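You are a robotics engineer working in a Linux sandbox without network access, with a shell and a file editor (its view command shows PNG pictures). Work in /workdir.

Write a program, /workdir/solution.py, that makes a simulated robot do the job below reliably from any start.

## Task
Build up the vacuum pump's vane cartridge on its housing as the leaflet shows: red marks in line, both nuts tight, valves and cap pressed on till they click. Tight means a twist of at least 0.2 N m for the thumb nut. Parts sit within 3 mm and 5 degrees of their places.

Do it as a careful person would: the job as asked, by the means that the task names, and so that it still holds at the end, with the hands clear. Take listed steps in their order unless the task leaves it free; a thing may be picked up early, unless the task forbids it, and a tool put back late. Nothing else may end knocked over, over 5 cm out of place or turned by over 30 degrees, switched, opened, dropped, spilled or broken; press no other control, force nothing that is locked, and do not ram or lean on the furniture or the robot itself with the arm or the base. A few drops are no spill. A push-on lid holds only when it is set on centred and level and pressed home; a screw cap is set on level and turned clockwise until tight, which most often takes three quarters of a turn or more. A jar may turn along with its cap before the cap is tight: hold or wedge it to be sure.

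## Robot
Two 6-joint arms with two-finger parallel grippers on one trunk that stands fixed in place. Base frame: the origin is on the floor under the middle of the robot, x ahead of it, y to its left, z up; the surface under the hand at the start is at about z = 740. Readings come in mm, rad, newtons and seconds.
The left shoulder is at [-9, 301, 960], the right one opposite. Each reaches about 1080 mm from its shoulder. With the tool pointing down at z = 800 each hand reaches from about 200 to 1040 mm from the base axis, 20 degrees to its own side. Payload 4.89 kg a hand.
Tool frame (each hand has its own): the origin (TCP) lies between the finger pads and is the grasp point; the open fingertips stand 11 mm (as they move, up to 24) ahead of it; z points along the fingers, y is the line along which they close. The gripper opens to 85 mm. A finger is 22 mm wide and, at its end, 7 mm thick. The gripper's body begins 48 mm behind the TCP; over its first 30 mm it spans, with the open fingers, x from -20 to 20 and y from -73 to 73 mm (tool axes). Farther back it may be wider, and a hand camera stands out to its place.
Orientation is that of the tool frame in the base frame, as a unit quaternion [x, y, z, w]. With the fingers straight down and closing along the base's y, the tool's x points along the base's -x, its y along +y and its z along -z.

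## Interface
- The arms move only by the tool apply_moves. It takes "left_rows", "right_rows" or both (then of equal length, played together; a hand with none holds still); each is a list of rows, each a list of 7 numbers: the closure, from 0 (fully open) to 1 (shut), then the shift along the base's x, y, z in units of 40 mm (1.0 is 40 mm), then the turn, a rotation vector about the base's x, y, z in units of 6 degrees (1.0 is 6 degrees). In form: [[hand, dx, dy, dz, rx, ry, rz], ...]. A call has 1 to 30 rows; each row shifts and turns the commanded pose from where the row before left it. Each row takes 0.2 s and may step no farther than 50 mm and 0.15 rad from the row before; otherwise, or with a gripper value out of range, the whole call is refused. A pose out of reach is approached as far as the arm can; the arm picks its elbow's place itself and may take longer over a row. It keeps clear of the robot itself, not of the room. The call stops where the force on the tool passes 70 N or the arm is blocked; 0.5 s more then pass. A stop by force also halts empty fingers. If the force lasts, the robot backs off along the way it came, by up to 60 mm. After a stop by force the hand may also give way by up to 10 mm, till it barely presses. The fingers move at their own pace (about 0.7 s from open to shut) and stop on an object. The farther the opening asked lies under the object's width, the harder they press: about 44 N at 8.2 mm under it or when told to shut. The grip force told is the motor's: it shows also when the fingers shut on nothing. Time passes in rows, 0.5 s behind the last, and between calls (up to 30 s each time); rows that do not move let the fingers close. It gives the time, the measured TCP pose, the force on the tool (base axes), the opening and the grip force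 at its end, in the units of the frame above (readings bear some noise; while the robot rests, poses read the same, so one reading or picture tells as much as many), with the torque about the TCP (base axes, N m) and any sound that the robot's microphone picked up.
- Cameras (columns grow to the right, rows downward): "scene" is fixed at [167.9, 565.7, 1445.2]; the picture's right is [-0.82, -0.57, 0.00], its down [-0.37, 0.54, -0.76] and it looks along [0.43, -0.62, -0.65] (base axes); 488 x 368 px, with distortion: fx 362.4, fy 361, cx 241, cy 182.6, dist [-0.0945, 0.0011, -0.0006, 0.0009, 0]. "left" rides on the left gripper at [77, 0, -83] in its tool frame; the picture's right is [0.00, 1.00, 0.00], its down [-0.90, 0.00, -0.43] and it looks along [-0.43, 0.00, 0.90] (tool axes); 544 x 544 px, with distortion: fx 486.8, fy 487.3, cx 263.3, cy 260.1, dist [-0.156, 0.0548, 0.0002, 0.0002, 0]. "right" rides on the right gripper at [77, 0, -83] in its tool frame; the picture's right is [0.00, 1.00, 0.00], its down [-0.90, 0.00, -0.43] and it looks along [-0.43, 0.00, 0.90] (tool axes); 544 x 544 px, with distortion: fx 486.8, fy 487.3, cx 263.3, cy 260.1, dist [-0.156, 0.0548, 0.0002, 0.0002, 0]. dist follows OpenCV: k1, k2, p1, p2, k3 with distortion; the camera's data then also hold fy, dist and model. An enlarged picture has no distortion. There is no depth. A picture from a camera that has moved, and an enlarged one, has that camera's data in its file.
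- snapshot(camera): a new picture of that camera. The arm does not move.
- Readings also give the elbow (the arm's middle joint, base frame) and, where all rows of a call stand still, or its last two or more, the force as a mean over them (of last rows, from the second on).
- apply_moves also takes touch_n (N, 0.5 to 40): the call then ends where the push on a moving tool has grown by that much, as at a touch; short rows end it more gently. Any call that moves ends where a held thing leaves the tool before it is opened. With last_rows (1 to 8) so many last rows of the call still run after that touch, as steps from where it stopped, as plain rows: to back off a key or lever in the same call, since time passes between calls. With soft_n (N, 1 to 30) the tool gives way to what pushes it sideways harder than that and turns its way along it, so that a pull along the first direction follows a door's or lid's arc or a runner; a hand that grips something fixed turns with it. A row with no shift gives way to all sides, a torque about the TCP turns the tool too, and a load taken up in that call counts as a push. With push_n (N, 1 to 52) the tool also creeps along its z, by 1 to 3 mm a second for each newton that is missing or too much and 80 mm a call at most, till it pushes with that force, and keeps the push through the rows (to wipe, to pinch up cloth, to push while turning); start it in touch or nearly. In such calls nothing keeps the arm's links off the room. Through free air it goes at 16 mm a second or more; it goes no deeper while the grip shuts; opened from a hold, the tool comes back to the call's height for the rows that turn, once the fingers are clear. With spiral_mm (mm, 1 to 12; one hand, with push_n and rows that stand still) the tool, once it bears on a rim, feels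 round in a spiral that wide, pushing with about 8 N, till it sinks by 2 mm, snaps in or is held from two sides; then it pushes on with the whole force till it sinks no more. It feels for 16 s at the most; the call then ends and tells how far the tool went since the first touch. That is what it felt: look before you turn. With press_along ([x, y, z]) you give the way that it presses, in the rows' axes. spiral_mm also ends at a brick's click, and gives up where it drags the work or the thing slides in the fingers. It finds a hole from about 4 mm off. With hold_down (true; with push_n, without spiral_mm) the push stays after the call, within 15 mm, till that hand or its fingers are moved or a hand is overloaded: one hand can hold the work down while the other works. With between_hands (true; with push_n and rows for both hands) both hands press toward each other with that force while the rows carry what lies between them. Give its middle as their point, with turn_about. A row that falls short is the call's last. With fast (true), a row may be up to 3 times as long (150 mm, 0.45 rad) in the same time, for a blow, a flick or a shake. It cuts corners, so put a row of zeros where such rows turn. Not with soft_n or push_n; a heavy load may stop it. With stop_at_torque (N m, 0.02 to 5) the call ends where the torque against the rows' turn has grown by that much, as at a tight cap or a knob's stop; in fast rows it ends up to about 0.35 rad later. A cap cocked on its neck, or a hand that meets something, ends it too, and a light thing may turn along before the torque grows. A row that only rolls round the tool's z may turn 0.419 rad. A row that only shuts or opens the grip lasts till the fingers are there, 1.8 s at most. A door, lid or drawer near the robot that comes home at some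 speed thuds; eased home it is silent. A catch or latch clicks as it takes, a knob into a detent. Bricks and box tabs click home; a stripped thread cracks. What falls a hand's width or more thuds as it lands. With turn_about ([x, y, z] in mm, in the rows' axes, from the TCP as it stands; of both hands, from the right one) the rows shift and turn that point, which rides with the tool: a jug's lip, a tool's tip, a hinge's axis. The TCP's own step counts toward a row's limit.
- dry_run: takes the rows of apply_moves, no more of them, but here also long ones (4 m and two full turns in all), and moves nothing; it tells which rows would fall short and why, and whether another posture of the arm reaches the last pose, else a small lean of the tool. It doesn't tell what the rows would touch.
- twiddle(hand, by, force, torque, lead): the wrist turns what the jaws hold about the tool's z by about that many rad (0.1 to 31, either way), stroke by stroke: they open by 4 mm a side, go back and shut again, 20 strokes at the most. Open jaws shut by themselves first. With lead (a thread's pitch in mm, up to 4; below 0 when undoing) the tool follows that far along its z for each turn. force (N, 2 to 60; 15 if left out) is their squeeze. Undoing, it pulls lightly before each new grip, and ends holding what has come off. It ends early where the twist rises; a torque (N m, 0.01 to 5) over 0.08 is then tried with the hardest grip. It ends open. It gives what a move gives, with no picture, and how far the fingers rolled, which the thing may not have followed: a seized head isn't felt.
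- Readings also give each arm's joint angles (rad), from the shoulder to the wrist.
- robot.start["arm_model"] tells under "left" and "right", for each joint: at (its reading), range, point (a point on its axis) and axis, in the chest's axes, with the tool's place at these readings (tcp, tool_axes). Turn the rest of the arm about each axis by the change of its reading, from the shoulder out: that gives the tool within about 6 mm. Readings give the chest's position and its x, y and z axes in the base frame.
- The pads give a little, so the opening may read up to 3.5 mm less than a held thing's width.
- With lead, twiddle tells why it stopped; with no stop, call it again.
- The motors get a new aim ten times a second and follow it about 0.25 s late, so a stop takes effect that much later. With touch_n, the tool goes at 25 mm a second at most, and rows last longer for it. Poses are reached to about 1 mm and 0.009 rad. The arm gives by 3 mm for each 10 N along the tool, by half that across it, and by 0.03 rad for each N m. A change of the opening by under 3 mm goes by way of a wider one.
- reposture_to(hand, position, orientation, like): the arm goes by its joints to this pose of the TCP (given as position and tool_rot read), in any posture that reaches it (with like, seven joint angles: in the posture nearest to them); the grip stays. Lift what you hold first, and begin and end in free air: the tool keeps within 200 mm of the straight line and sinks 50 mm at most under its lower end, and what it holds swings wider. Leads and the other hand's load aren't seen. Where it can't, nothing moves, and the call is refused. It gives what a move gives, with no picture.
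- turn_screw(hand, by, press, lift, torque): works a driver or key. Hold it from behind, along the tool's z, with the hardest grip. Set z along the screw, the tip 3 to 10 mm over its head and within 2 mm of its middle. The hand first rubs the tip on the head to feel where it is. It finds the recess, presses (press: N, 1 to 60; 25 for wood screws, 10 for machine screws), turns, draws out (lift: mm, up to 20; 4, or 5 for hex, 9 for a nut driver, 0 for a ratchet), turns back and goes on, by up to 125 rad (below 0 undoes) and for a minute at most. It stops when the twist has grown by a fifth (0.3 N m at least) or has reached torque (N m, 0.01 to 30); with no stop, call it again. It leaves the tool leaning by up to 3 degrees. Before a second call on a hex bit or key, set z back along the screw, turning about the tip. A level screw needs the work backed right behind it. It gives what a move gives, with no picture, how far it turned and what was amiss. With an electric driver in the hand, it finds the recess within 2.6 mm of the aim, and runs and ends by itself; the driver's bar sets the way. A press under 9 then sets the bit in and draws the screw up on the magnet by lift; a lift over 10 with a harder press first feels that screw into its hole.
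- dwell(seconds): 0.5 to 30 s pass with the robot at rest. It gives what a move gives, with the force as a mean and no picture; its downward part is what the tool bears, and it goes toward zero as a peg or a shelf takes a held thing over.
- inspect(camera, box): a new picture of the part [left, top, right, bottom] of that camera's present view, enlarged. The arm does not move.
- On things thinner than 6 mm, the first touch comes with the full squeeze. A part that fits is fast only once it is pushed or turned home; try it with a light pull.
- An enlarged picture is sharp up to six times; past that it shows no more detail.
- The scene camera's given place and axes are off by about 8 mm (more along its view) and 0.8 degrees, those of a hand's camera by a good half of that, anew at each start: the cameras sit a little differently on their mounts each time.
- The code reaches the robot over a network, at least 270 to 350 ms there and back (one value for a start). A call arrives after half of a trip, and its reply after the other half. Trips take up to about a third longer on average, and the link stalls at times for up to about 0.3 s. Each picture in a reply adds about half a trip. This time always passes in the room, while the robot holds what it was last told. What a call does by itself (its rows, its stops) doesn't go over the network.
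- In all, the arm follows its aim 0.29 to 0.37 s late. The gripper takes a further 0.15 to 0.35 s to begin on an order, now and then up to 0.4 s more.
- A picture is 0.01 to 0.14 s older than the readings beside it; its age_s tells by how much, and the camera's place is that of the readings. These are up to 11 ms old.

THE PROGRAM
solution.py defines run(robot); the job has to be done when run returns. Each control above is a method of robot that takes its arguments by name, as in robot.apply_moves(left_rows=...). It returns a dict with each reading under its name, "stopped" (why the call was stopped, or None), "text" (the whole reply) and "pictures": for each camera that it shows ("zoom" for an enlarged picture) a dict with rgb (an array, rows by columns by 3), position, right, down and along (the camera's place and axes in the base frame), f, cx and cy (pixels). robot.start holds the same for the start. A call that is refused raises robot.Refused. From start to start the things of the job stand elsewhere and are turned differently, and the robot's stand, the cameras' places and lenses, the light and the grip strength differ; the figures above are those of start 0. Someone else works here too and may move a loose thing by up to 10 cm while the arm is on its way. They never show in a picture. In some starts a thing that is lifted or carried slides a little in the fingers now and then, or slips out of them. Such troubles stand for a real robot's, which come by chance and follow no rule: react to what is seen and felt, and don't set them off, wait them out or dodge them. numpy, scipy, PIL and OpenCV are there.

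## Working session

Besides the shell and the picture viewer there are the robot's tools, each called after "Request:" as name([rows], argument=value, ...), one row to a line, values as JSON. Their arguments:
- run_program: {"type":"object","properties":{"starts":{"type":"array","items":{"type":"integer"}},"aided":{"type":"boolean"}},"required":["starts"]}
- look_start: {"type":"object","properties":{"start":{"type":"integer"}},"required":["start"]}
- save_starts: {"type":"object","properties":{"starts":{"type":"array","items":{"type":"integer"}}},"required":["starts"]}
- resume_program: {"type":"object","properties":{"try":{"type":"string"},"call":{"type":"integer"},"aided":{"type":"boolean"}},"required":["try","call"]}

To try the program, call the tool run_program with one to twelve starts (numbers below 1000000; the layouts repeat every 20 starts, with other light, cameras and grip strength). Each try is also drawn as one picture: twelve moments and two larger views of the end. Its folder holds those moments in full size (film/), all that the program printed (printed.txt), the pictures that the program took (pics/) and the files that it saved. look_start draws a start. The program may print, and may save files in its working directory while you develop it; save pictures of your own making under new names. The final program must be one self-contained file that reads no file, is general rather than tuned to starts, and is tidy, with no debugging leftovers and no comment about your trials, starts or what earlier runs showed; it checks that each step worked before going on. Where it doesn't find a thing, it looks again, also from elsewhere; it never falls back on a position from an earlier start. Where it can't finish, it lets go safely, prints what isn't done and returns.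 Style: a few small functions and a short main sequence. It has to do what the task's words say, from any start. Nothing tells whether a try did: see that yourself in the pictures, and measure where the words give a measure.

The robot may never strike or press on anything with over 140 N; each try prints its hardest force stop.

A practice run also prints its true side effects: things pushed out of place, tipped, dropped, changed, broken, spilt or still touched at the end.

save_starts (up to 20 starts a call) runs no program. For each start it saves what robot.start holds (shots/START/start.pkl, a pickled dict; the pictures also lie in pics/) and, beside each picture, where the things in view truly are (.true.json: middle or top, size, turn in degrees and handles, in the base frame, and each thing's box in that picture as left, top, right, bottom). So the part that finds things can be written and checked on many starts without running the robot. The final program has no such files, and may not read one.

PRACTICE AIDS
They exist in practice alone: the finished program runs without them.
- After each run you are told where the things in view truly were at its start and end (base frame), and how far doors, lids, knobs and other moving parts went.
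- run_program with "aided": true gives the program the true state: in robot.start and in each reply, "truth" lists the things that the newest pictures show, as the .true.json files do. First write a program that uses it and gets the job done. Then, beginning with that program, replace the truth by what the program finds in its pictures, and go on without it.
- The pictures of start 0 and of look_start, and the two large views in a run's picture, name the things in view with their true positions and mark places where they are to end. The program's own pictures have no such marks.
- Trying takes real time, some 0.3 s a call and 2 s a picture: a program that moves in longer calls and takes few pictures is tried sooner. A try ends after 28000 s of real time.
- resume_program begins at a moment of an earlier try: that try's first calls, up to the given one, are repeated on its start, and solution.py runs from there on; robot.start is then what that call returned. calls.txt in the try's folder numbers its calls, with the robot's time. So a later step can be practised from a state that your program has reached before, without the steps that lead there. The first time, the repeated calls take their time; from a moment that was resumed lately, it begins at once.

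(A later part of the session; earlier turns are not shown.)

```bash
cd /workdir; cat dev/debug.py; cat dev/harness.py; cat dev/lib.py; cat dev/t_clue.py; cat dev/log.sh; cat dev/raw.py; cat dev/sub.py
```

```text
# ---- dev only
import pickle, time, re, traceback, sys, base64, zlib
np.set_printoptions(precision=2, suppress=True, linewidth=200)
_N, _CALLS, _T, _SPY = [0], [0], [0.0], []
_KINDS = [SEAL, TALL_ROTOR, SHORT_ROTOR, TALL_STATOR, SHORT_STATOR, TALL_VANE, SHORT_VANE, MIDDLE_PLATE, COVER, DOWEL, COLLAR, NUT, CAP, VALVE, HOUSING, RACK]
_KINDS += [f for k in _KINDS for f in FALLEN.get(k, [])]
def _kid(kind): return next(i for i, k in enumerate(_KINDS) if k.name == kind.name and k.size == kind.size and np.allclose(k.turn, kind.turn))
def say(*words, view=None, parts=()):
    tag = ""
    if view is not None:
        _N[0] += 1; tag = f"[v{_N[0]}]"
        im = view.rgb[..., ::-1].copy()
        for p in (parts if words[0] == "search" else parts[:1]):
            e = moved(p.kind.edges, p.pose); e = e[showing(e, view.pose[:3, 3])]
            for u in view.project(e[:, 0]):
                if abs(u).max() < 2000: cv2.circle(im, (int(u[0] * 8), int(u[1] * 8)), 6, (0, 255, 0), -1, cv2.LINE_AA, 3)
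        cv2.imwrite(f"v{_N[0]:03d}.jpg", im)
        pickle.dump((words[0], view.picture, view.camera.error, view.camera.scale, view.camera.offset, view.camera.wood, [(_kid(p.kind), p.pose, p.score) for p in parts], _SPY[0].truth), open(f"v{_N[0]:03d}.pkl", "wb"))
        if _SPY[0].truth and words[0] in ("check", "search"):
            tag += " T:" + str([(t["centre"], t.get("tilt")) for t in _SPY[0].truth if t["name"] == words[1]])
    print(f"c{_CALLS[0]} {_T[0]:.0f}s", *[f"{w:.2f}" if isinstance(w, float) else w for w in words], tag, flush=True)
_view_init = View.__init__
def _init(self, picture, camera):
    _view_init(self, picture, camera); self.picture = dict(picture)
View.__init__ = _init
def _pack(x):
    if isinstance(x, Part): return ("P", _kid(x.kind), x.pose, float(x.score), x.sunk)
    if isinstance(x, Solid): return ("S", x.pose, x.size)
    if isinstance(x, Grip): return ("G", _kid(x.kind), x.pose, x.width, x.opened)
    if isinstance(x, set): return ("K", [_kid(k) for k in x])
    if isinstance(x, list): return [_pack(v) for v in x]
    return x
def _unpack(x):
    if isinstance(x, list): return [_unpack(v) for v in x]
    if isinstance(x, tuple) and isinstance(x[0], str):
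        return {"P": lambda k, *r: Part(_KINDS[k], *r), "S": Solid, "G": lambda k, *r: Grip(_KINDS[k], *r), "K": lambda l: {_KINDS[k] for k in l}}[x[0]](*x[1:])
    return x
def checkpoint(job):
    state = dict(bench={k: _pack(v) for k, v in vars(job.bench).items()}, todo=len(job.todo), arm=job.arms.index(job.arm),
                 arms=[(dict(vars(a.camera), offsets=a.camera.offsets[-9:]), a.housing, a.opening, _pack(a.held), {k: (v if k != "rgb" else [0] * len(v)) for k, v in a.lens.items()}, a.base) for a in job.arms])
    pickle.dump(state, open(f"state_{_CALLS[0]:04d}.pkl", "wb"))
    if job.todo and not job.arm.held: say("== step", len(STEPS) - len(job.todo), job.todo[0].kind.name)
def restore(job, state):
    job.bench = Bench.__new__(Bench); vars(job.bench).update({k: _unpack(v) for k, v in state["bench"].items()})
    job.todo, job.arm = STEPS[len(STEPS) - state["todo"]:], job.arms[state["arm"]]
    for a, (cam, a.housing, a.opening, held, a.lens, a.base) in zip(job.arms, state["arms"]):
        vars(a.camera).update(cam); a.held = _unpack(held)
class _Spy:
    def __init__(s, robot): s.r = robot; s.start = robot.start; s.Refused = robot.Refused; s.truth = None; _SPY.append(s)
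    def __getattr__(s, name):
        def call(**a):
            _CALLS[0] += 1
            r = getattr(s.r, name)(**a)
            _T[0] = r.get("t", _T[0])
            heard = [(k, v) for k, v in r.items() if "sound" in k or "heard" in k]
            if (r.get("stopped") and "as much as was asked" not in r["stopped"]) or heard: say("  !", name, (r.get("stopped") or "")[:110], heard)
            if r.get("truth"): s.truth = r["truth"]
            return r
        return call
STATE = None
_run = run
def run(robot):
    t = time.process_time()
    if STATE:
        robot.start["pictures"] = {"left": None, "right": None}
        def explore(job): restore(job, pickle.loads(zlib.decompress(base64.b64decode(STATE)))); resumed(job)
        Job.explore = explore
    try: _run(_Spy(robot))
    except Exception: traceback.print_exc(file=sys.stdout)
    say("cpu", time.process_time() - t)
    print("." * 1100)
def resumed(job): pass

# ---- dev only: drop parts on purpose and try to stand them up again
def _truth(name):
    return [(t["centre"], t.get("tilt")) for t in (_SPY[0].truth or []) if t["name"] == name]
def _drop(job, step, rng):
    arm = job.arm
    _, seat = best_setting(arm, arm.held, step, job.seat(arm, step), job.bench.obstacles())
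    start, end = job.above(arm.tool), job.above(arm.held.tool(seat))
    rows, at = [], arm.tool
    for p in (start, job.refuge(start), job.refuge(end)):
        if not np.allclose(at, p, rtol=0, atol=[0.02, 0.02, 0.02, 3]): rows += arm.rows(at, p, 45) + [STILL]; at = p
    k = int(rng.integers(3, 7)); rows = (rows + [STILL] * 10)[:k + 4]
    g = [arm.opening] * k + [arm.held.width + 4] * 4
    arm.note(job.robot.apply_moves(**{arm.side + "_rows": [[float(v) for v in (1 - w / FULL_OPENING, *r)] for w, r in zip(g, rows)]}))
    arm.held = None; say("DROPPED", step.kind.name, k, arm.tool[:3, 3])
def _run(robot):
    job = Job(robot); job.explore(); b = job.bench
    rng = np.random.default_rng(int(robot.start["left_position"][0] * 10))
    picks = list(rng.permutation(TESTS))
    for i in picks:
        if _T[0] > LIMIT: break
        step = STEPS[i]; checkpoint(job); say("== TEST", step.kind.name); t0 = _T[0]
        b.built = b.built[:1]
        for s in STEPS[:i]:
            if s.kind.size[0] > 40: b.add(Part(s.kind, b.housing @ pose(s.x, s.y, s.z)))
        b.bumps, b.doubts, b.upset = [], [], set()
        job.todo = [s for s in STEPS if s.kind is not step.kind] + [step] * max(1, len(b.parts_of(step.kind)))
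        dropped, troubled, result = False, False, "FAILED"
        for attempt in range(9):
            try:
                if _T[0] - t0 > 420: result = "TIMEOUT"; break
                if troubled:
                    if not job.arm.held: job.arm.set_fingers(max(job.arm.opening, job.arm.width + 5))
                    job.arm.move(job.above(job.arm.tool))
                    if job.arm.held: job.set_aside()
                troubled = False
                if dropped:
                    job.locate(step.kind)
                    mine = [p for p in b.parts_of(step.kind) if not any(overlap(p, o) for o in others)]
                    if not mine: result = "NOTFOUND"; break
                    for p in b.parts_of(step.kind): p.score = min(p.score, 0.5) if p not in mine else max(p.score, 0.9)
                _pick = Job.pick
                class Ready(Exception): pass
                def pick(self, part, grip):
                    if dropped and grip.carried.kind is step.kind and not grip.turned and self.plan(part, step)[2] is step:
                        self.arm.opening = grip.opened; tool = grip.tool(part.pose)
                        place = self.look_closely(part, raised(tool, part.kind.bite + 21)); b.parts.append(replace(part, pose=place)); raise Ready()
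                    _pick(self, part, grip)
                Job.pick = pick
                try: goal = job.fetch(step)
                except Ready: result = "OK"; break
                finally: Job.pick = _pick
                if goal is step and not dropped:
                    others = list(b.parts_of(step.kind)); _drop(job, step, rng); dropped = troubled = True
                elif goal is step: say("could go in directly"); result = "OK?"; job.set_aside(); break
                elif goal: job.put(goal)
            except Trouble as trouble:
                print(trouble); troubled = True
            except Missing as trouble:
                result = "MISSING"; break
            except Exception:
                traceback.print_exc(file=sys.stdout); result = "CRASH"; break
        try:
            if job.arm.held: job.set_aside()
            job.arm.move(job.above(job.arm.tool)); job.arm.snapshot()
        except Trouble as trouble: print(trouble)
        say("RESULT", step.kind.name, result, int(_T[0] - t0), _truth(step.kind.name))
    job.withdraw()
TESTS, LIMIT = [0, 1, 6, 2, 5, 3, 3, 8, 8, 11, 11, 13, 15, 17, 18], 900
import glob,pickle,json,sys,time
sys.path.insert(0,'/workdir/dev')
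from mont import mont
for _f in sorted(glob.glob('/workdir/src/*.py'))+['/workdir/dev/debug.py']: exec(compile(open(_f).read(),_f,'exec'))
def say(*a,**k): pass
def draw(view,parts,label=True):
    im=view.rgb[...,::-1].copy()
    for p in parts:
        e=moved(p.kind.edges,p.pose); e=e[showing(e,view.pose[:3,3])]
        for u in view.project(e[:,0]):
            if abs(u).max()<3000: cv2.circle(im,(int(u[0]*8),int(u[1]*8)),4,(0,255,0),-1,cv2.LINE_AA,3)
        u=view.project(p.pose[:3,3])
        if label and abs(u).max()<3000: cv2.putText(im,f'{p.kind.name[:9]} {p.score:.2f}',(int(u[0])+8,int(u[1])-8),0,.4,(0,0,255),1)
    return im
def survey_log(d):
    L=pickle.load(open(d+'/log.pkl','rb')); C={'left':Camera(),'right':Camera()}
    for p in L: p['v']=C[p['h']].view(p,p['tool'][0])
    T={(t['name'],*t['centre']):t for p in L if p.get('truth') for t in p['truth']}
    return L,C,list(T.values())
def calibrated_log(d,close=False):
    L,C,T=survey_log(d); c=pickle.load(open('/workdir/dev/cal.pkl','rb'))[d]
    for h in C: C[h].error,C[h].scale=c[h][:2]
    if close: return [p['v'] for p in L if p['tag']!='survey']
    return [p['v'] for p in L if p['tag']=='survey'],T,c['H']
KINDS={k.name:k for k in _KINDS if not k.righted}
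def loadv(f):
    label,pic,err,scale,off,wood,parts=pickle.load(open(f,'rb'))[:7]
    c=Camera(); c.error,c.scale,c.offset,c.wood=err,scale,off,wood
    return label,View(pic,c),[Part(KINDS[n] if isinstance(n,str) else _KINDS[n],p,s) for n,p,s in parts]
class FakeRobot:
    class Refused(Exception): pass
    def __init__(s,k=0): s.start=pickle.load(open(f'/workdir/shots/{k}/start.pkl','rb'))
def load_job(f):
    j=Job(FakeRobot()); restore(j,pickle.load(open(f,'rb'))); return j
def loadpic(f):
    p=json.load(open(f[:-4]+'.json')); p['rgb']=cv2.imread(f)[...,::-1].copy(); return p
def replay_views(d):
    fs=[f for f in sorted(glob.glob(d+'/pics/*.png')) if not f.split('/')[-1].startswith('000')][:23]
    C=[Camera(),Camera()]
    return [View(loadpic(f),C[i>=13]) for i,f in enumerate(fs)]
def truth_of(k):
    import os
    T={}
    for f in glob.glob(f'/workdir/shots/{k%20}/pics/*.true.json'):
        j=json.load(open(f))
        for t in (j if isinstance(j,list) else j.get('things',[])): T[(t['name'],*t['centre'])]=t
    return list(T.values())
exec(open('/workdir/dev/lib.py').read())
import re
def cases(run='014'):
    out=[]
    for d in sorted(glob.glob(f'/workdir/runs/{run}_*')):
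        cur=None
        for l in open(d+'/printed.txt'):
            m=re.match(r'c(\d+) \S+ == TEST (.*?) *$',l)
            if m: cur=dict(d=d,name=m[2],state=f'{d}/state_{int(m[1]):04d}.pkl',views=[],drop=False,gone=None); out.append(cur)
            elif cur and 'DROPPED' in l: cur['drop']=True
            elif cur and not cur['drop'] and ' look ' in l: cur['gone']=[float(v) for v in re.search(r'\[(.*?)\]',l)[1].split()]
            elif cur and cur['drop'] and ' gripped ' in l or cur and ' dragged' in l: cur=None
            elif cur and cur['drop'] and (m:=re.search(r'\[v(\d+)\]',l)): cur['views'].append(f'{d}/v{int(m[1]):03d}.pkl')
    return [c for c in out if c['views']]
def setup(c):
    j=load_job(c['state']); b=j.bench; b.built=b.built[:1]; k=KINDS[c['name']]
    b.parts=[p for p in b.parts if not (p.kind.upright is k and np.linalg.norm(p.pose[:2,3]-c['gone'][:2])<8) and p.score>.45]
    return j,b,k
def crop(v,point,radius):
    s=v.pixels_per_mm(point); u=v.project(point); half=np.clip(radius*s,46,270); u=np.clip(u,half,544-half); z=272/half
    M=np.array([[z,0,272-z*u[0]],[0,z,272-z*u[1]]])
    p=dict(rgb=cv2.warpAffine(v.rgb,M,(544,544),flags=cv2.INTER_CUBIC),f=v.given_f*z,cx=(v.centre[0]-u[0])*z+272,cy=(v.centre[1]-u[1])*z+272,right=v.given[:3,0],down=v.given[:3,1],along=v.given[:3,2],position=v.given[:3,3])
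    return View(p,v.camera)
if __name__=='__main__':
    ims=[];labels=[]
    for n,c in enumerate(cases()):
        if len(sys.argv)>1 and not re.search(sys.argv[1],c['name']): continue
        j,b,k=setup(c); v=loadv(c['views'][0])[1]; T=pickle.load(open(c['views'][0],'rb'))[7]
        t=time.time(); cl=b.clues(v,k); res=[]
        for s in cl:
            z=crop(v,s,max(k.size[0],k.height/2)*1.4+16); p=b.make_out([z],k,s,6+.4*max(k.size[0]*2,k.height)); res.append((p,z))
        print(n,c['d'][-2:],c['name'],f'{time.time()-t:.1f}s',[(x['centre'],x.get('tilt')) for x in T if x['name']==k.name])
        for (p,z),s in zip(res,cl): print('    ',s.round(),p.kind.size[3],apply(p.pose,p.kind.height/2*UP).round(1),round(leaning(p.pose)),round(p.score,2))
        if res:
            p,z=max(res,key=lambda r:r[0].score); ims.append(draw(z,[p])); labels.append(f"{n} {c['d'][-2:]}")
    mont(ims,6,280,labels=labels)
#!/bin/sh
# dev/log.sh RUN START FROMCALL TOCALL : compact log, repeated search lines folded
awk -v a=$3 -v b=$4 '{ if ($1 ~ /^c[0-9]+$/) n=substr($1,2)+0; if (n>=a && n<=b) { if ($3=="search") { k=$0; sub(/^c[0-9]+ [0-9]+s /,"",k); sub(/\[v[0-9]+\].*/,"",k); if (k==last) next; last=k } else last=""; print } }' runs/$1_start$2/printed.txt | sed -e 's/array//g; s/np.float64//g; s/  */ /g' | cut -c1-${5:-210}
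exec(open('/workdir/dev/lib.py').read())
fs=sys.argv[3:]; mont([loadv('runs/'+f.replace(':','/v')+'.pkl')[1].rgb[...,::-1] for f in fs],int(sys.argv[1]),int(sys.argv[2]),labels=fs)
def sub(p,*pairs):
    s=open(p).read()
    for a,b in zip(pairs[::2],pairs[1::2]):
        assert s.count(a)==1,(p,a,s.count(a))
        s=s.replace(a,b)
    open(p,'w').write(s)
```

```bash
cd /workdir; cat dev/t_mock.py; cat dev/t_mock_drop.py; cat dev/t_plan.py; ls runs | tr '\n' ' '; ls runs/014_start42 runs/014_start42/pics | head -80; du -sh runs
```

```text
exec(open('/workdir/dev/lib.py').read())
def say(*a,view=None,parts=None):
    if VERB: print(f'{R.t:.0f}s',*a)
VERB=len(sys.argv)>2
class Mock(FakeRobot):
    def __init__(s,k):
        super().__init__(k); s.t=0; s.n=0; s.T={}; s.w={'left':85.3,'right':85.3}; s.obj=0
        for h in s.w:
            s.T[h]=pose(*s.start[h+'_position']); s.T[h][:3,:3]=Rotation.from_quat(s.start[h+'_tool_rot']).as_matrix()
    def rep(s,text='',stopped=None):
        r={'text':text,'stopped':stopped,'t':s.t}; s.n+=1
        for h in s.w: r[h+'_position']=s.T[h][:3,3].copy(); r[h+'_tool_rot']=Rotation.from_matrix(s.T[h][:3,:3]).as_quat(); r[h+'_width']=s.w[h]
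        return r
    def apply_moves(s,left_rows=None,right_rows=None,**o):
        h='left' if left_rows else 'right'; rows=left_rows or right_rows
        assert 0<len(rows)<=30
        for r in rows:
            assert np.linalg.norm(r[1:4])*40<=50.01 and np.radians(np.linalg.norm(r[4:])*6)<=.15 and 0<=r[0]<=1,r
            s.T[h]=nudged(s.T[h],np.array(r[1:4])*40,np.array(r[4:])*6)
            w=85.3*(1-r[0]); s.w[h]=max(w,s.obj-1) 
            if w>s.obj>0 and s.closed: s.obj=0
            s.closed=w<s.obj
            s.t+=max(.2,np.linalg.norm(r[1:4])*40/25*('touch_n' in o))
        s.t+=.95
        return s.rep('snap' if o.get('touch_n',0)>20 else '')
    def pic(s,h):
        c=s.T[h]@MOUNT; s.t+=.6
        return dict(rgb=np.zeros((544,544,3),np.uint8),f=486.,cx=272.,cy=272.,position=c[:3,3],right=c[:3,0],down=c[:3,1],along=c[:3,2])
    def snapshot(s,camera): return {'pictures':{camera:s.pic(camera)}}
    def inspect(s,camera,box): assert box[0]>=0 and box[2]<=544; return {'pictures':{'zoom':s.pic(camera)}}
    def twiddle(s,hand,**k): s.t+=50; s.obj=0; s.w[hand]=33; return s.rep('','the twist at the wrist rose to the torque asked for')
k=sys.argv[1]; d=glob.glob(f'runs/00[78]_start{k}')[0]
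V,T,H=calibrated_log(d); R=Mock(k); R.closed=False
j=Job(R); j.bench=b=Bench(H,V)
for a in j.arms: a.housing=H
for v in V: b.observe(v,j.wanted())
for v in calibrated_log(d,True): b.search_top(v,b.flange,[SHORT_VANE])
shows_colour=lambda *a:True; identify=lambda v,f,g:Part(f[0],g,.8)
Bench.observe=Bench.search_top=Bench.watch_rotor=lambda *a:None
refind=lambda v,k,g,*a:Part(k,g,.8); fit=lambda v,k,g,*a:Part(k,g,.8); find_over=lambda v,k,g,*a:Part(k,g,.8)
_pick=Job.pick
def pick(s,part,grip): R.obj=grip.width; R.closed=False; _pick(s,part,grip)
Job.pick=pick
t0=time.time()
for st in STEPS:
    t=R.t;n=R.n;c=time.time(); j.complete(j.todo[0]); j.todo.pop(0); print(st.kind.name,j.arm.side,f'{R.t-t:.0f}s',R.n-n,f'cpu {time.time()-c:.1f}')
j.withdraw(); print(R.t,R.n)
exec(open('/workdir/dev/lib.py').read())
def say(*a,view=None,parts=None):
    if VERB: print(f'{R.t:.0f}s',*a)
VERB=True
class Mock(FakeRobot):
    def __init__(s,k):
        super().__init__(k); s.t=0; s.n=0; s.T={}; s.w={'left':85.3,'right':85.3}; s.obj=0
        for h in s.w:
            s.T[h]=pose(*s.start[h+'_position']); s.T[h][:3,:3]=Rotation.from_quat(s.start[h+'_tool_rot']).as_matrix()
    def rep(s,text='',stopped=None):
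        r={'text':text,'stopped':stopped,'t':s.t}; s.n+=1
        for h in s.w: r[h+'_position']=s.T[h][:3,3].copy(); r[h+'_tool_rot']=Rotation.from_matrix(s.T[h][:3,:3]).as_quat(); r[h+'_width']=s.w[h]
        return r
    def apply_moves(s,left_rows=None,right_rows=None,**o):
        h='left' if left_rows else 'right'; rows=left_rows or right_rows
        assert 0<len(rows)<=30
        for r in rows:
            assert np.linalg.norm(r[1:4])*40<=50.01 and np.radians(np.linalg.norm(r[4:])*6)<=.15 and 0<=r[0]<=1,r
            s.T[h]=nudged(s.T[h],np.array(r[1:4])*40,np.array(r[4:])*6)
            w=85.3*(1-r[0]); s.w[h]=max(w,s.obj-1) 
            if w>s.obj>0 and s.closed: s.obj=0
            s.closed=w<s.obj
            s.t+=max(.2,np.linalg.norm(r[1:4])*40/25*('touch_n' in o))
        s.t+=.95
        return s.rep('snap' if o.get('touch_n',0)>20 else '')
    def pic(s,h):
        c=s.T[h]@MOUNT; s.t+=.6
        return dict(rgb=np.zeros((544,544,3),np.uint8),f=486.,cx=272.,cy=272.,position=c[:3,3],right=c[:3,0],down=c[:3,1],along=c[:3,2])
    def snapshot(s,camera): return {'pictures':{camera:s.pic(camera)}}
    def inspect(s,camera,box): assert box[0]>=0 and box[2]<=544; return {'pictures':{'zoom':s.pic(camera)}}
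    def twiddle(s,hand,**k): s.t+=50; s.obj=0; s.w[hand]=33; return s.rep('','the twist at the wrist rose to the torque asked for')
k=sys.argv[1]; d=glob.glob(f'runs/00[78]_start{k}')[0]
V,T,H=calibrated_log(d); R=Mock(k); R.closed=False
j=Job(R); j.bench=b=Bench(H,V)
for a in j.arms: a.housing=H
for v in V: b.observe(v,j.wanted())
for v in calibrated_log(d,True): b.search_top(v,b.flange,[SHORT_VANE])
shows_colour=lambda *a:True; identify=lambda v,f,g:Part(f[0],g,.8)
Bench.observe=Bench.search_top=Bench.watch_rotor=lambda *a:None
refind=lambda v,k,g,*a:Part(k,g,.8); fit=lambda v,k,g,*a:Part(k,g,.8); find_over=lambda v,k,g,*a:Part(k,g,.8)
_pick=Job.pick
def pick(s,part,grip): R.obj=grip.width; R.closed=False; _pick(s,part,grip)
Job.pick=pick

exec(open('dev/harness.py').read())
_SPY.append(R); R.truth=None
class J2(Job):
    pass
_J=Job
def Job_(robot): return j
j.explore=lambda:None
import builtins
_oldJob=Job
class Meta(type):
    def __call__(c,*a): return j
    def __getattr__(c,n): return getattr(_oldJob,n)
    def __setattr__(c,n,v): setattr(_oldJob,n,v)
class Job(metaclass=Meta): pass
checkpoint=lambda j:None
TESTS=[0,1,2,3,8,11,13,15,17,18]
rng=np.random.default_rng(0)
def search(self,view,kind):
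    ks=[kind,*FALLEN.get(kind,[])]; k=ks[-1]
    b.keep([Part(k,b.floor@pose(rng.uniform(-150,150),rng.uniform(-330,-280),0,rng.uniform(0,360)),.8)])
_oldJob.search=search
_run(R)
exec(open('/workdir/dev/lib.py').read())
import multiprocessing as mp
def one(d):
    V,T,H=calibrated_log(d)
    j=Job(FakeRobot(d.split("start")[1])); j.bench=b=Bench(H,V)
    for a in j.arms: a.housing=H
    for v in V: b.observe(v,j.wanted())
    for v in calibrated_log(d,True): b.observe(v,j.wanted()); b.search_top(v,b.flange,[SHORT_VANE])
    s=d[9:]+': '; t0=time.time()
    for k in set(j.wanted()):
        if len(b.parts_of(k))!=j.wanted().count(k): s+=f"COUNT {k.name} {[(round(float(p.score),2),*p.pose[:3,3].astype(int).tolist()) for p in b.parts_of(k)]}; "
    for st in STEPS:
        if b.parts_of(st.kind):
            p=max(b.parts_of(st.kind),key=lambda p:p.score)
            a,g,goal=j.plan(p,st); b.parts.remove(p)
            if not g: s+=f'DRAG {st.kind.name}; '
            else:
                t=g.tool(p.pose)
                room=clearances(a,[t],g.points(g.opened-g.width),standing_out(b.obstacles(p),p.pose[2,3]+p.sunk))[0]; room2=best_setting(a,g,goal,j.seat(a,goal),b.obstacles())[0]
                if goal is not st or room<2.3 or room2<.6 or d.endswith('t3'): s+=f"{st.kind.name} {a.side[0]} {'' if goal is st else 'VIA'} x{g.pose[0,3]:.0f} l{leaning(g.pose):.0f} {room:.1f}/{room2:.1f}; "
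        b.add(Part(st.kind,H@pose(st.x,st.y,st.z)))
    return s+f' t={time.time()-t0:.0f}'
with mp.Pool(2) as P:
    for s in P.imap(one,[glob.glob(f'runs/00[78]_start{k}')[0] for k in sys.argv[1:]]): print(s,flush=True)
002_start0 003_start0 004_start0 005_start0 006_start0 007_start1 007_start2 007_start3 007_start4 008_start10 008_start11 008_start12 008_start13 008_start14 008_start15 008_start16 008_start5 008_start6 008_start7 008_start8 008_start9 009_start0 010_start0 010_start16 011_start16 012_start0 013_start21 013_start22 013_start23 013_start24 013_start25 013_start26 013_start27 013_start29 013_start30 013_start32 013_start33 013_start35 014_start41 014_start42 014_start44 014_start46 014_start47 014_start50 014_start52 014_start53 014_start55 014_start58 014_start59 runs/014_start42:
calls.txt
film
film.png
pics
printed.txt
solution.py
state_0048.pkl
state_0079.pkl
state_0202.pkl
v001.jpg
v001.pkl
v002.jpg
v002.pkl
v003.jpg
v003.pkl
v004.jpg
v004.pkl
v005.jpg
v005.pkl
v006.jpg
v006.pkl
v007.jpg
v007.pkl
v008.jpg
v008.pkl
v009.jpg
v009.pkl
v010.jpg
v010.pkl
v011.jpg
v011.pkl
v012.jpg
v012.pkl
v013.jpg
v013.pkl
v014.jpg
v014.pkl
v015.jpg
v015.pkl
v016.jpg
v016.pkl
v017.jpg
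v017.pkl
v018.jpg
v018.pkl
v019.jpg
v019.pkl
v020.jpg
v020.pkl
v021.jpg
v021.pkl
v022.jpg
v022.pkl
v023.jpg
v023.pkl
v024.jpg
v024.pkl
v025.jpg
v025.pkl
v026.jpg
v026.pkl
v027.jpg
v027.pkl
v028.jpg
v028.pkl
v029.jpg
v029.pkl
v030.jpg
v030.pkl
v031.jpg
v031.pkl
v032.jpg
v032.pkl
v033.jpg
v033.pkl
v034.jpg
v034.pkl
v035.jpg
v035.pkl
3.4G	runs
```

```bash
cd /workdir; export OMP_NUM_THREADS=1 OPENBLAS_NUM_THREADS=1; cat dev/mont.py; time python3 dev/t_clue.py 'vane|dowel|cap|valve|nut' 2>&1 | cut -c1-200
```

```text
import sys,glob,cv2,numpy as np
def mont(ims,cols=3,size=None,out='/tmp/a.png',labels=None):
    size=size or ims[0].shape[1]
    rows=(len(ims)+cols-1)//cols
    W=np.zeros((rows*size,cols*size,3),np.uint8)
    for i,im in enumerate(ims):
        k=size/max(im.shape[:2]); im=cv2.resize(im,None,fx=k,fy=k,interpolation=cv2.INTER_AREA)[:size,:size].copy()
        if labels: cv2.putText(im,str(labels[i]),(3,14),0,.45,(0,255,255),1)
        W[(i//cols)*size:(i//cols)*size+im.shape[0],(i%cols)*size:(i%cols)*size+im.shape[1]]=im
    cv2.imwrite(out,W)
if __name__=='__main__':
    cols,size=int(sys.argv[1]),int(sys.argv[2])
    f=sys.argv[3:]
    mont([cv2.imread(x) for x in f],cols,size,labels=[x.split('/')[-1][:-4] for x in f])
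0 41 bearing cap 1.9s []
     [ 704. -213.  745.] 24.3 [ 700.4 -209.7  751.2] 0 0.31
3 41 tall vane 3.4s [([739.0, -151.0, 742.0], 90), ([728.0, -242.0, 764.0], 0)]
     [ 735. -151.  745.] 23.6 [ 733.  -147.5  751.8] 37 0.66
     [685. -59. 780.] 3.9 [681.1 -51.8 788. ] 64 0.63
4 42 bearing cap 1.5s []
     [ 553. -296.  744.] 12 [ 552.8 -300.3  744.7] 1 0.52
5 42 dowel pin 2.0s [([769.0, -162.0, 742.0], 90), ([764.0, -296.0, 794.0], 0)]
     [640.  80. 744.] 84.0 [631.5  61.2 786.9] 28 0.4
6 42 dowel pin 2.1s [([769.0, -162.0, 742.0], 90), ([734.0, -167.0, 754.0], 106)]
     [ 747. -155.  744.] 84.0 [ 714.2 -151.   776.3] 28 0.75
7 44 short vane 7.4s [([603.0, -187.0, 742.0], 90), ([667.0, -4.0, 748.0], 0)]
     [ 741. -195.  745.] 3.9 [ 743.5 -204.   755.4] 51 0.25
     [ 603. -185.  745.] 3.9 [ 602.5 -186.5  742.4] 7 0.68
     [725.  55. 745.] 12.5 [721.8  53.8 747.1] 29 0.08
     [ 608. -102.  745.] 12.5 [ 601.2 -104.6  753.8] 13 0.49
     [ 775. -202.  745.] 3.9 [ 764.8 -199.   756. ] 36 0.35
9 44 bearing cap 0.1s []
13 46 bearing cap 1.6s []
     [ 541. -252.  744.] 12 [ 538.8 -250.3  746.9] 15 0.42
15 46 short vane 7.7s [([574.0, -212.0, 742.0], 90), ([556.0, -74.0, 748.0], 0)]
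     [ 573. -210.  744.] 3.9 [ 573.6 -211.7  741.7] 6 0.75
     [612. -15. 744.] 3.9 [618.8  -8.3 761.7] 48 0.67
     [503.  53. 744.] 3.9 [501.4  46.8 756.5] 30 0.62
     [505.  17. 744.] 3.9 [497.1  21.  753.7] 3 0.36
     [629.  -1. 744.] 3.9 [618.8  -8.2 761.1] 50 0.59
16 46 thumb nut 2.0s [([605.0, -287.0, 747.0], 0)]
     [ 698. -348.  744.] 15 [ 696.3 -347.4  743.3] 8 0.3
17 46 dowel pin 2.1s [([684.0, -247.0, 752.0], 104), ([764.0, -295.0, 794.0], 2)]
     [ 677. -251.  744.] 5.0 [ 684.  -246.1  753.2] 16 0.41
19 47 tall vane 1.8s [([728.0, -241.0, 746.0], 90), ([728.0, -342.0, 764.0], 0)]
     [ 685. -159.  780.] 23.6 [ 682.8 -160.6  789.3] 23 0.32
21 47 short vane 3.1s [([812.0, -291.0, 748.0], 0)]
     [ 814. -291.  745.] 15.6 [ 812.4 -291.4  746.8] 2 0.82
     [ 772. -136.  745.] 12.5 [ 771.8 -140.1  746.3] 1 0.41
22 47 dowel pin 1.8s [([691.0, -265.0, 742.0], 90), ([764.0, -396.0, 794.0], 0)]
     [ 684. -265.  745.] 5.0 [ 690.3 -265.   742.6] 0 0.66
25 50 tall vane 4.9s [([729.0, -168.0, 744.0], 90), ([728.0, -242.0, 764.0], 0)]
     [ 730. -167.  745.] 3.9 [ 729.8 -167.4  743.6] 20 0.51
     [685. -59. 780.] 3.9 [680.3 -65.8 790.4] 64 0.61
     [757.  65. 745.] 12.5 [756.   69.6 748.1] 31 0.72
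26 50 bearing cap 1.8s []
     [ 669. -175.  745.] 12 [ 668.3 -175.   744.8] 2 0.67
28 50 dowel pin 5.8s [([786.0, -169.0, 742.0], 90), ([764.0, -296.0, 794.0], 0)]
     [ 779. -154.  745.] 5.0 [ 781.9 -162.2  744. ] 3 0.52
     [662. -70. 745.] 5.0 [670.4 -40.8 752.5] 2 0.63
     [ 677. -171.  745.] 84.0 [ 708.1 -188.5  790.5] 35 0.43
31 52 dowel pin 3.8s [([821.0, -148.0, 751.0], 82)]
     [ 822. -144.  745.] 5.0 [ 819.1 -146.1  753.5] 8 0.6
     [657. -18. 745.] 84.0 [656.8 -30.  792.9] 4 0.24
32 52 tall vane 1.9s [([750.0, -248.0, 746.0], 90), ([828.0, -242.0, 764.0], 0)]
     [782. -59. 785.] 3.9 [778.4 -52.5 792.9] 63 0.56
33 52 bearing cap 1.7s []
     [708.  -8. 745.] 12 [707.1  -9.6 746.6] 3 0.55
34 52 tall vane 1.8s [([750.0, -248.0, 746.0], 90), ([682.0, -274.0, 742.0], 90)]
     [783. -60. 785.] 3.9 [778.7 -55.3 792.9] 64 0.63
37 53 dowel pin 2.2s [([741.0, -144.0, 750.0], 79)]
     [ 747. -143.  745.] 84.0 [ 781.9 -125.4  775.7] 33 0.51
38 53 tall vane 4.8s [([722.0, -174.0, 746.0], 67), ([728.0, -242.0, 764.0], 0)]
     [630. -56. 745.] 23.6 [620.4 -59.4 758.6] 8 0.63
     [ 725. -173.  745.] 3.9 [ 721.3 -173.6  747. ] 29 0.57
     [684. -60. 780.] 23.6 [681.7 -61.2 788.9] 23 0.39
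40 55 exhaust valve 1.5s [([905.0, -123.0, 747.0], 90)]
     [ 901. -119.  745.] 14 [ 904.  -124.2  746.7] 9 0.57
41 55 short vane 7.0s [([588.0, -153.0, 742.0], 90), ([902.0, -367.0, 748.0], 0)]
     [ 587. -153.  745.] 15.6 [ 584.8 -154.   746.9] 30 0.8
     [605. -83. 745.] 3.9 [601.9 -72.6 758.3] 57 0.61
     [616.  25. 745.] 15.6 [621.   24.7 769.1] 27 0.0
     [656. -54. 745.] 12.5 [642.2 -62.8 758.7] 30 0.66
     [ 647. -199.  745.] 15.6 [ 652.1 -193.8  762.6] 39 0.67
42 55 tall vane 4.3s [([828.0, -206.0, 764.0], 0), ([828.0, -242.0, 764.0], 0)]
     [765.  15. 745.] 23.6 [754.3   7.7 757.3] 18 0.7
     [830.  55. 745.] 12.5 [829.   45.3 748.5] 35 0.65
     [785. -60. 780.] 3.9 [779.1 -54.5 791.5] 64 0.44
43 55 short vane 7.8s [([588.0, -153.0, 742.0], 90), ([902.0, -367.0, 748.0], 0)]
     [ 855. -364.  745.] 3.9 [ 854.4 -364.6  747. ] 47 0.81
     [ 819. -338.  760.] 3.9 [ 818.2 -327.8  757.8] 3 0.5
     [ 858. -337.  760.] 12.5 [ 842.6 -337.8  751.8] 1 0.47
     [ 896. -143.  745.] 15.6 [ 906.4 -159.6  748.6] 44 0.57
     [ 709. -360.  745.] 12.5 [ 707.8 -351.7  757.7] 3 0.23
44 55 bearing cap 1.8s []
     [ 716. -312.  745.] 12 [ 715.1 -312.6  744.6] 2 0.61
45 55 dowel pin 3.5s [([864.0, -224.0, 794.0], 0), ([864.0, -296.0, 794.0], 0)]
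     [ 828. -163.  745.] 84.0 [ 822.3 -135.5  772.3] 40 0.45
     [ 850. -135.  745.] 84.0 [ 870.  -120.8  782.8] 38 0.53
46 58 dowel pin 2.1s [([623.0, -312.0, 742.0], 90), ([764.0, -346.0, 794.0], 0)]
     [ 654. -308.  745.] 84.0 [ 628.  -296.5  773. ] 39 0.12
47 58 dowel pin 3.4s [([623.0, -312.0, 742.0], 90), ([800.0, -329.0, 742.0], 90)]
     [ 621. -311.  745.] 5.0 [ 623.1 -311.9  742.5] 1 0.44
     [ 800. -318.  745.] 84.0 [ 825.8 -284.5  769.1] 48 0.35
49 59 dowel pin 2.0s [([746.0, -189.0, 751.0], 78), ([764.0, -346.0, 794.0], 0)]
     [ 749. -192.  745.] 84.0 [ 772.2 -155.8  776.4] 30 0.55
real	1m42.828s
user	1m38.719s
sys	0m3.290s
```

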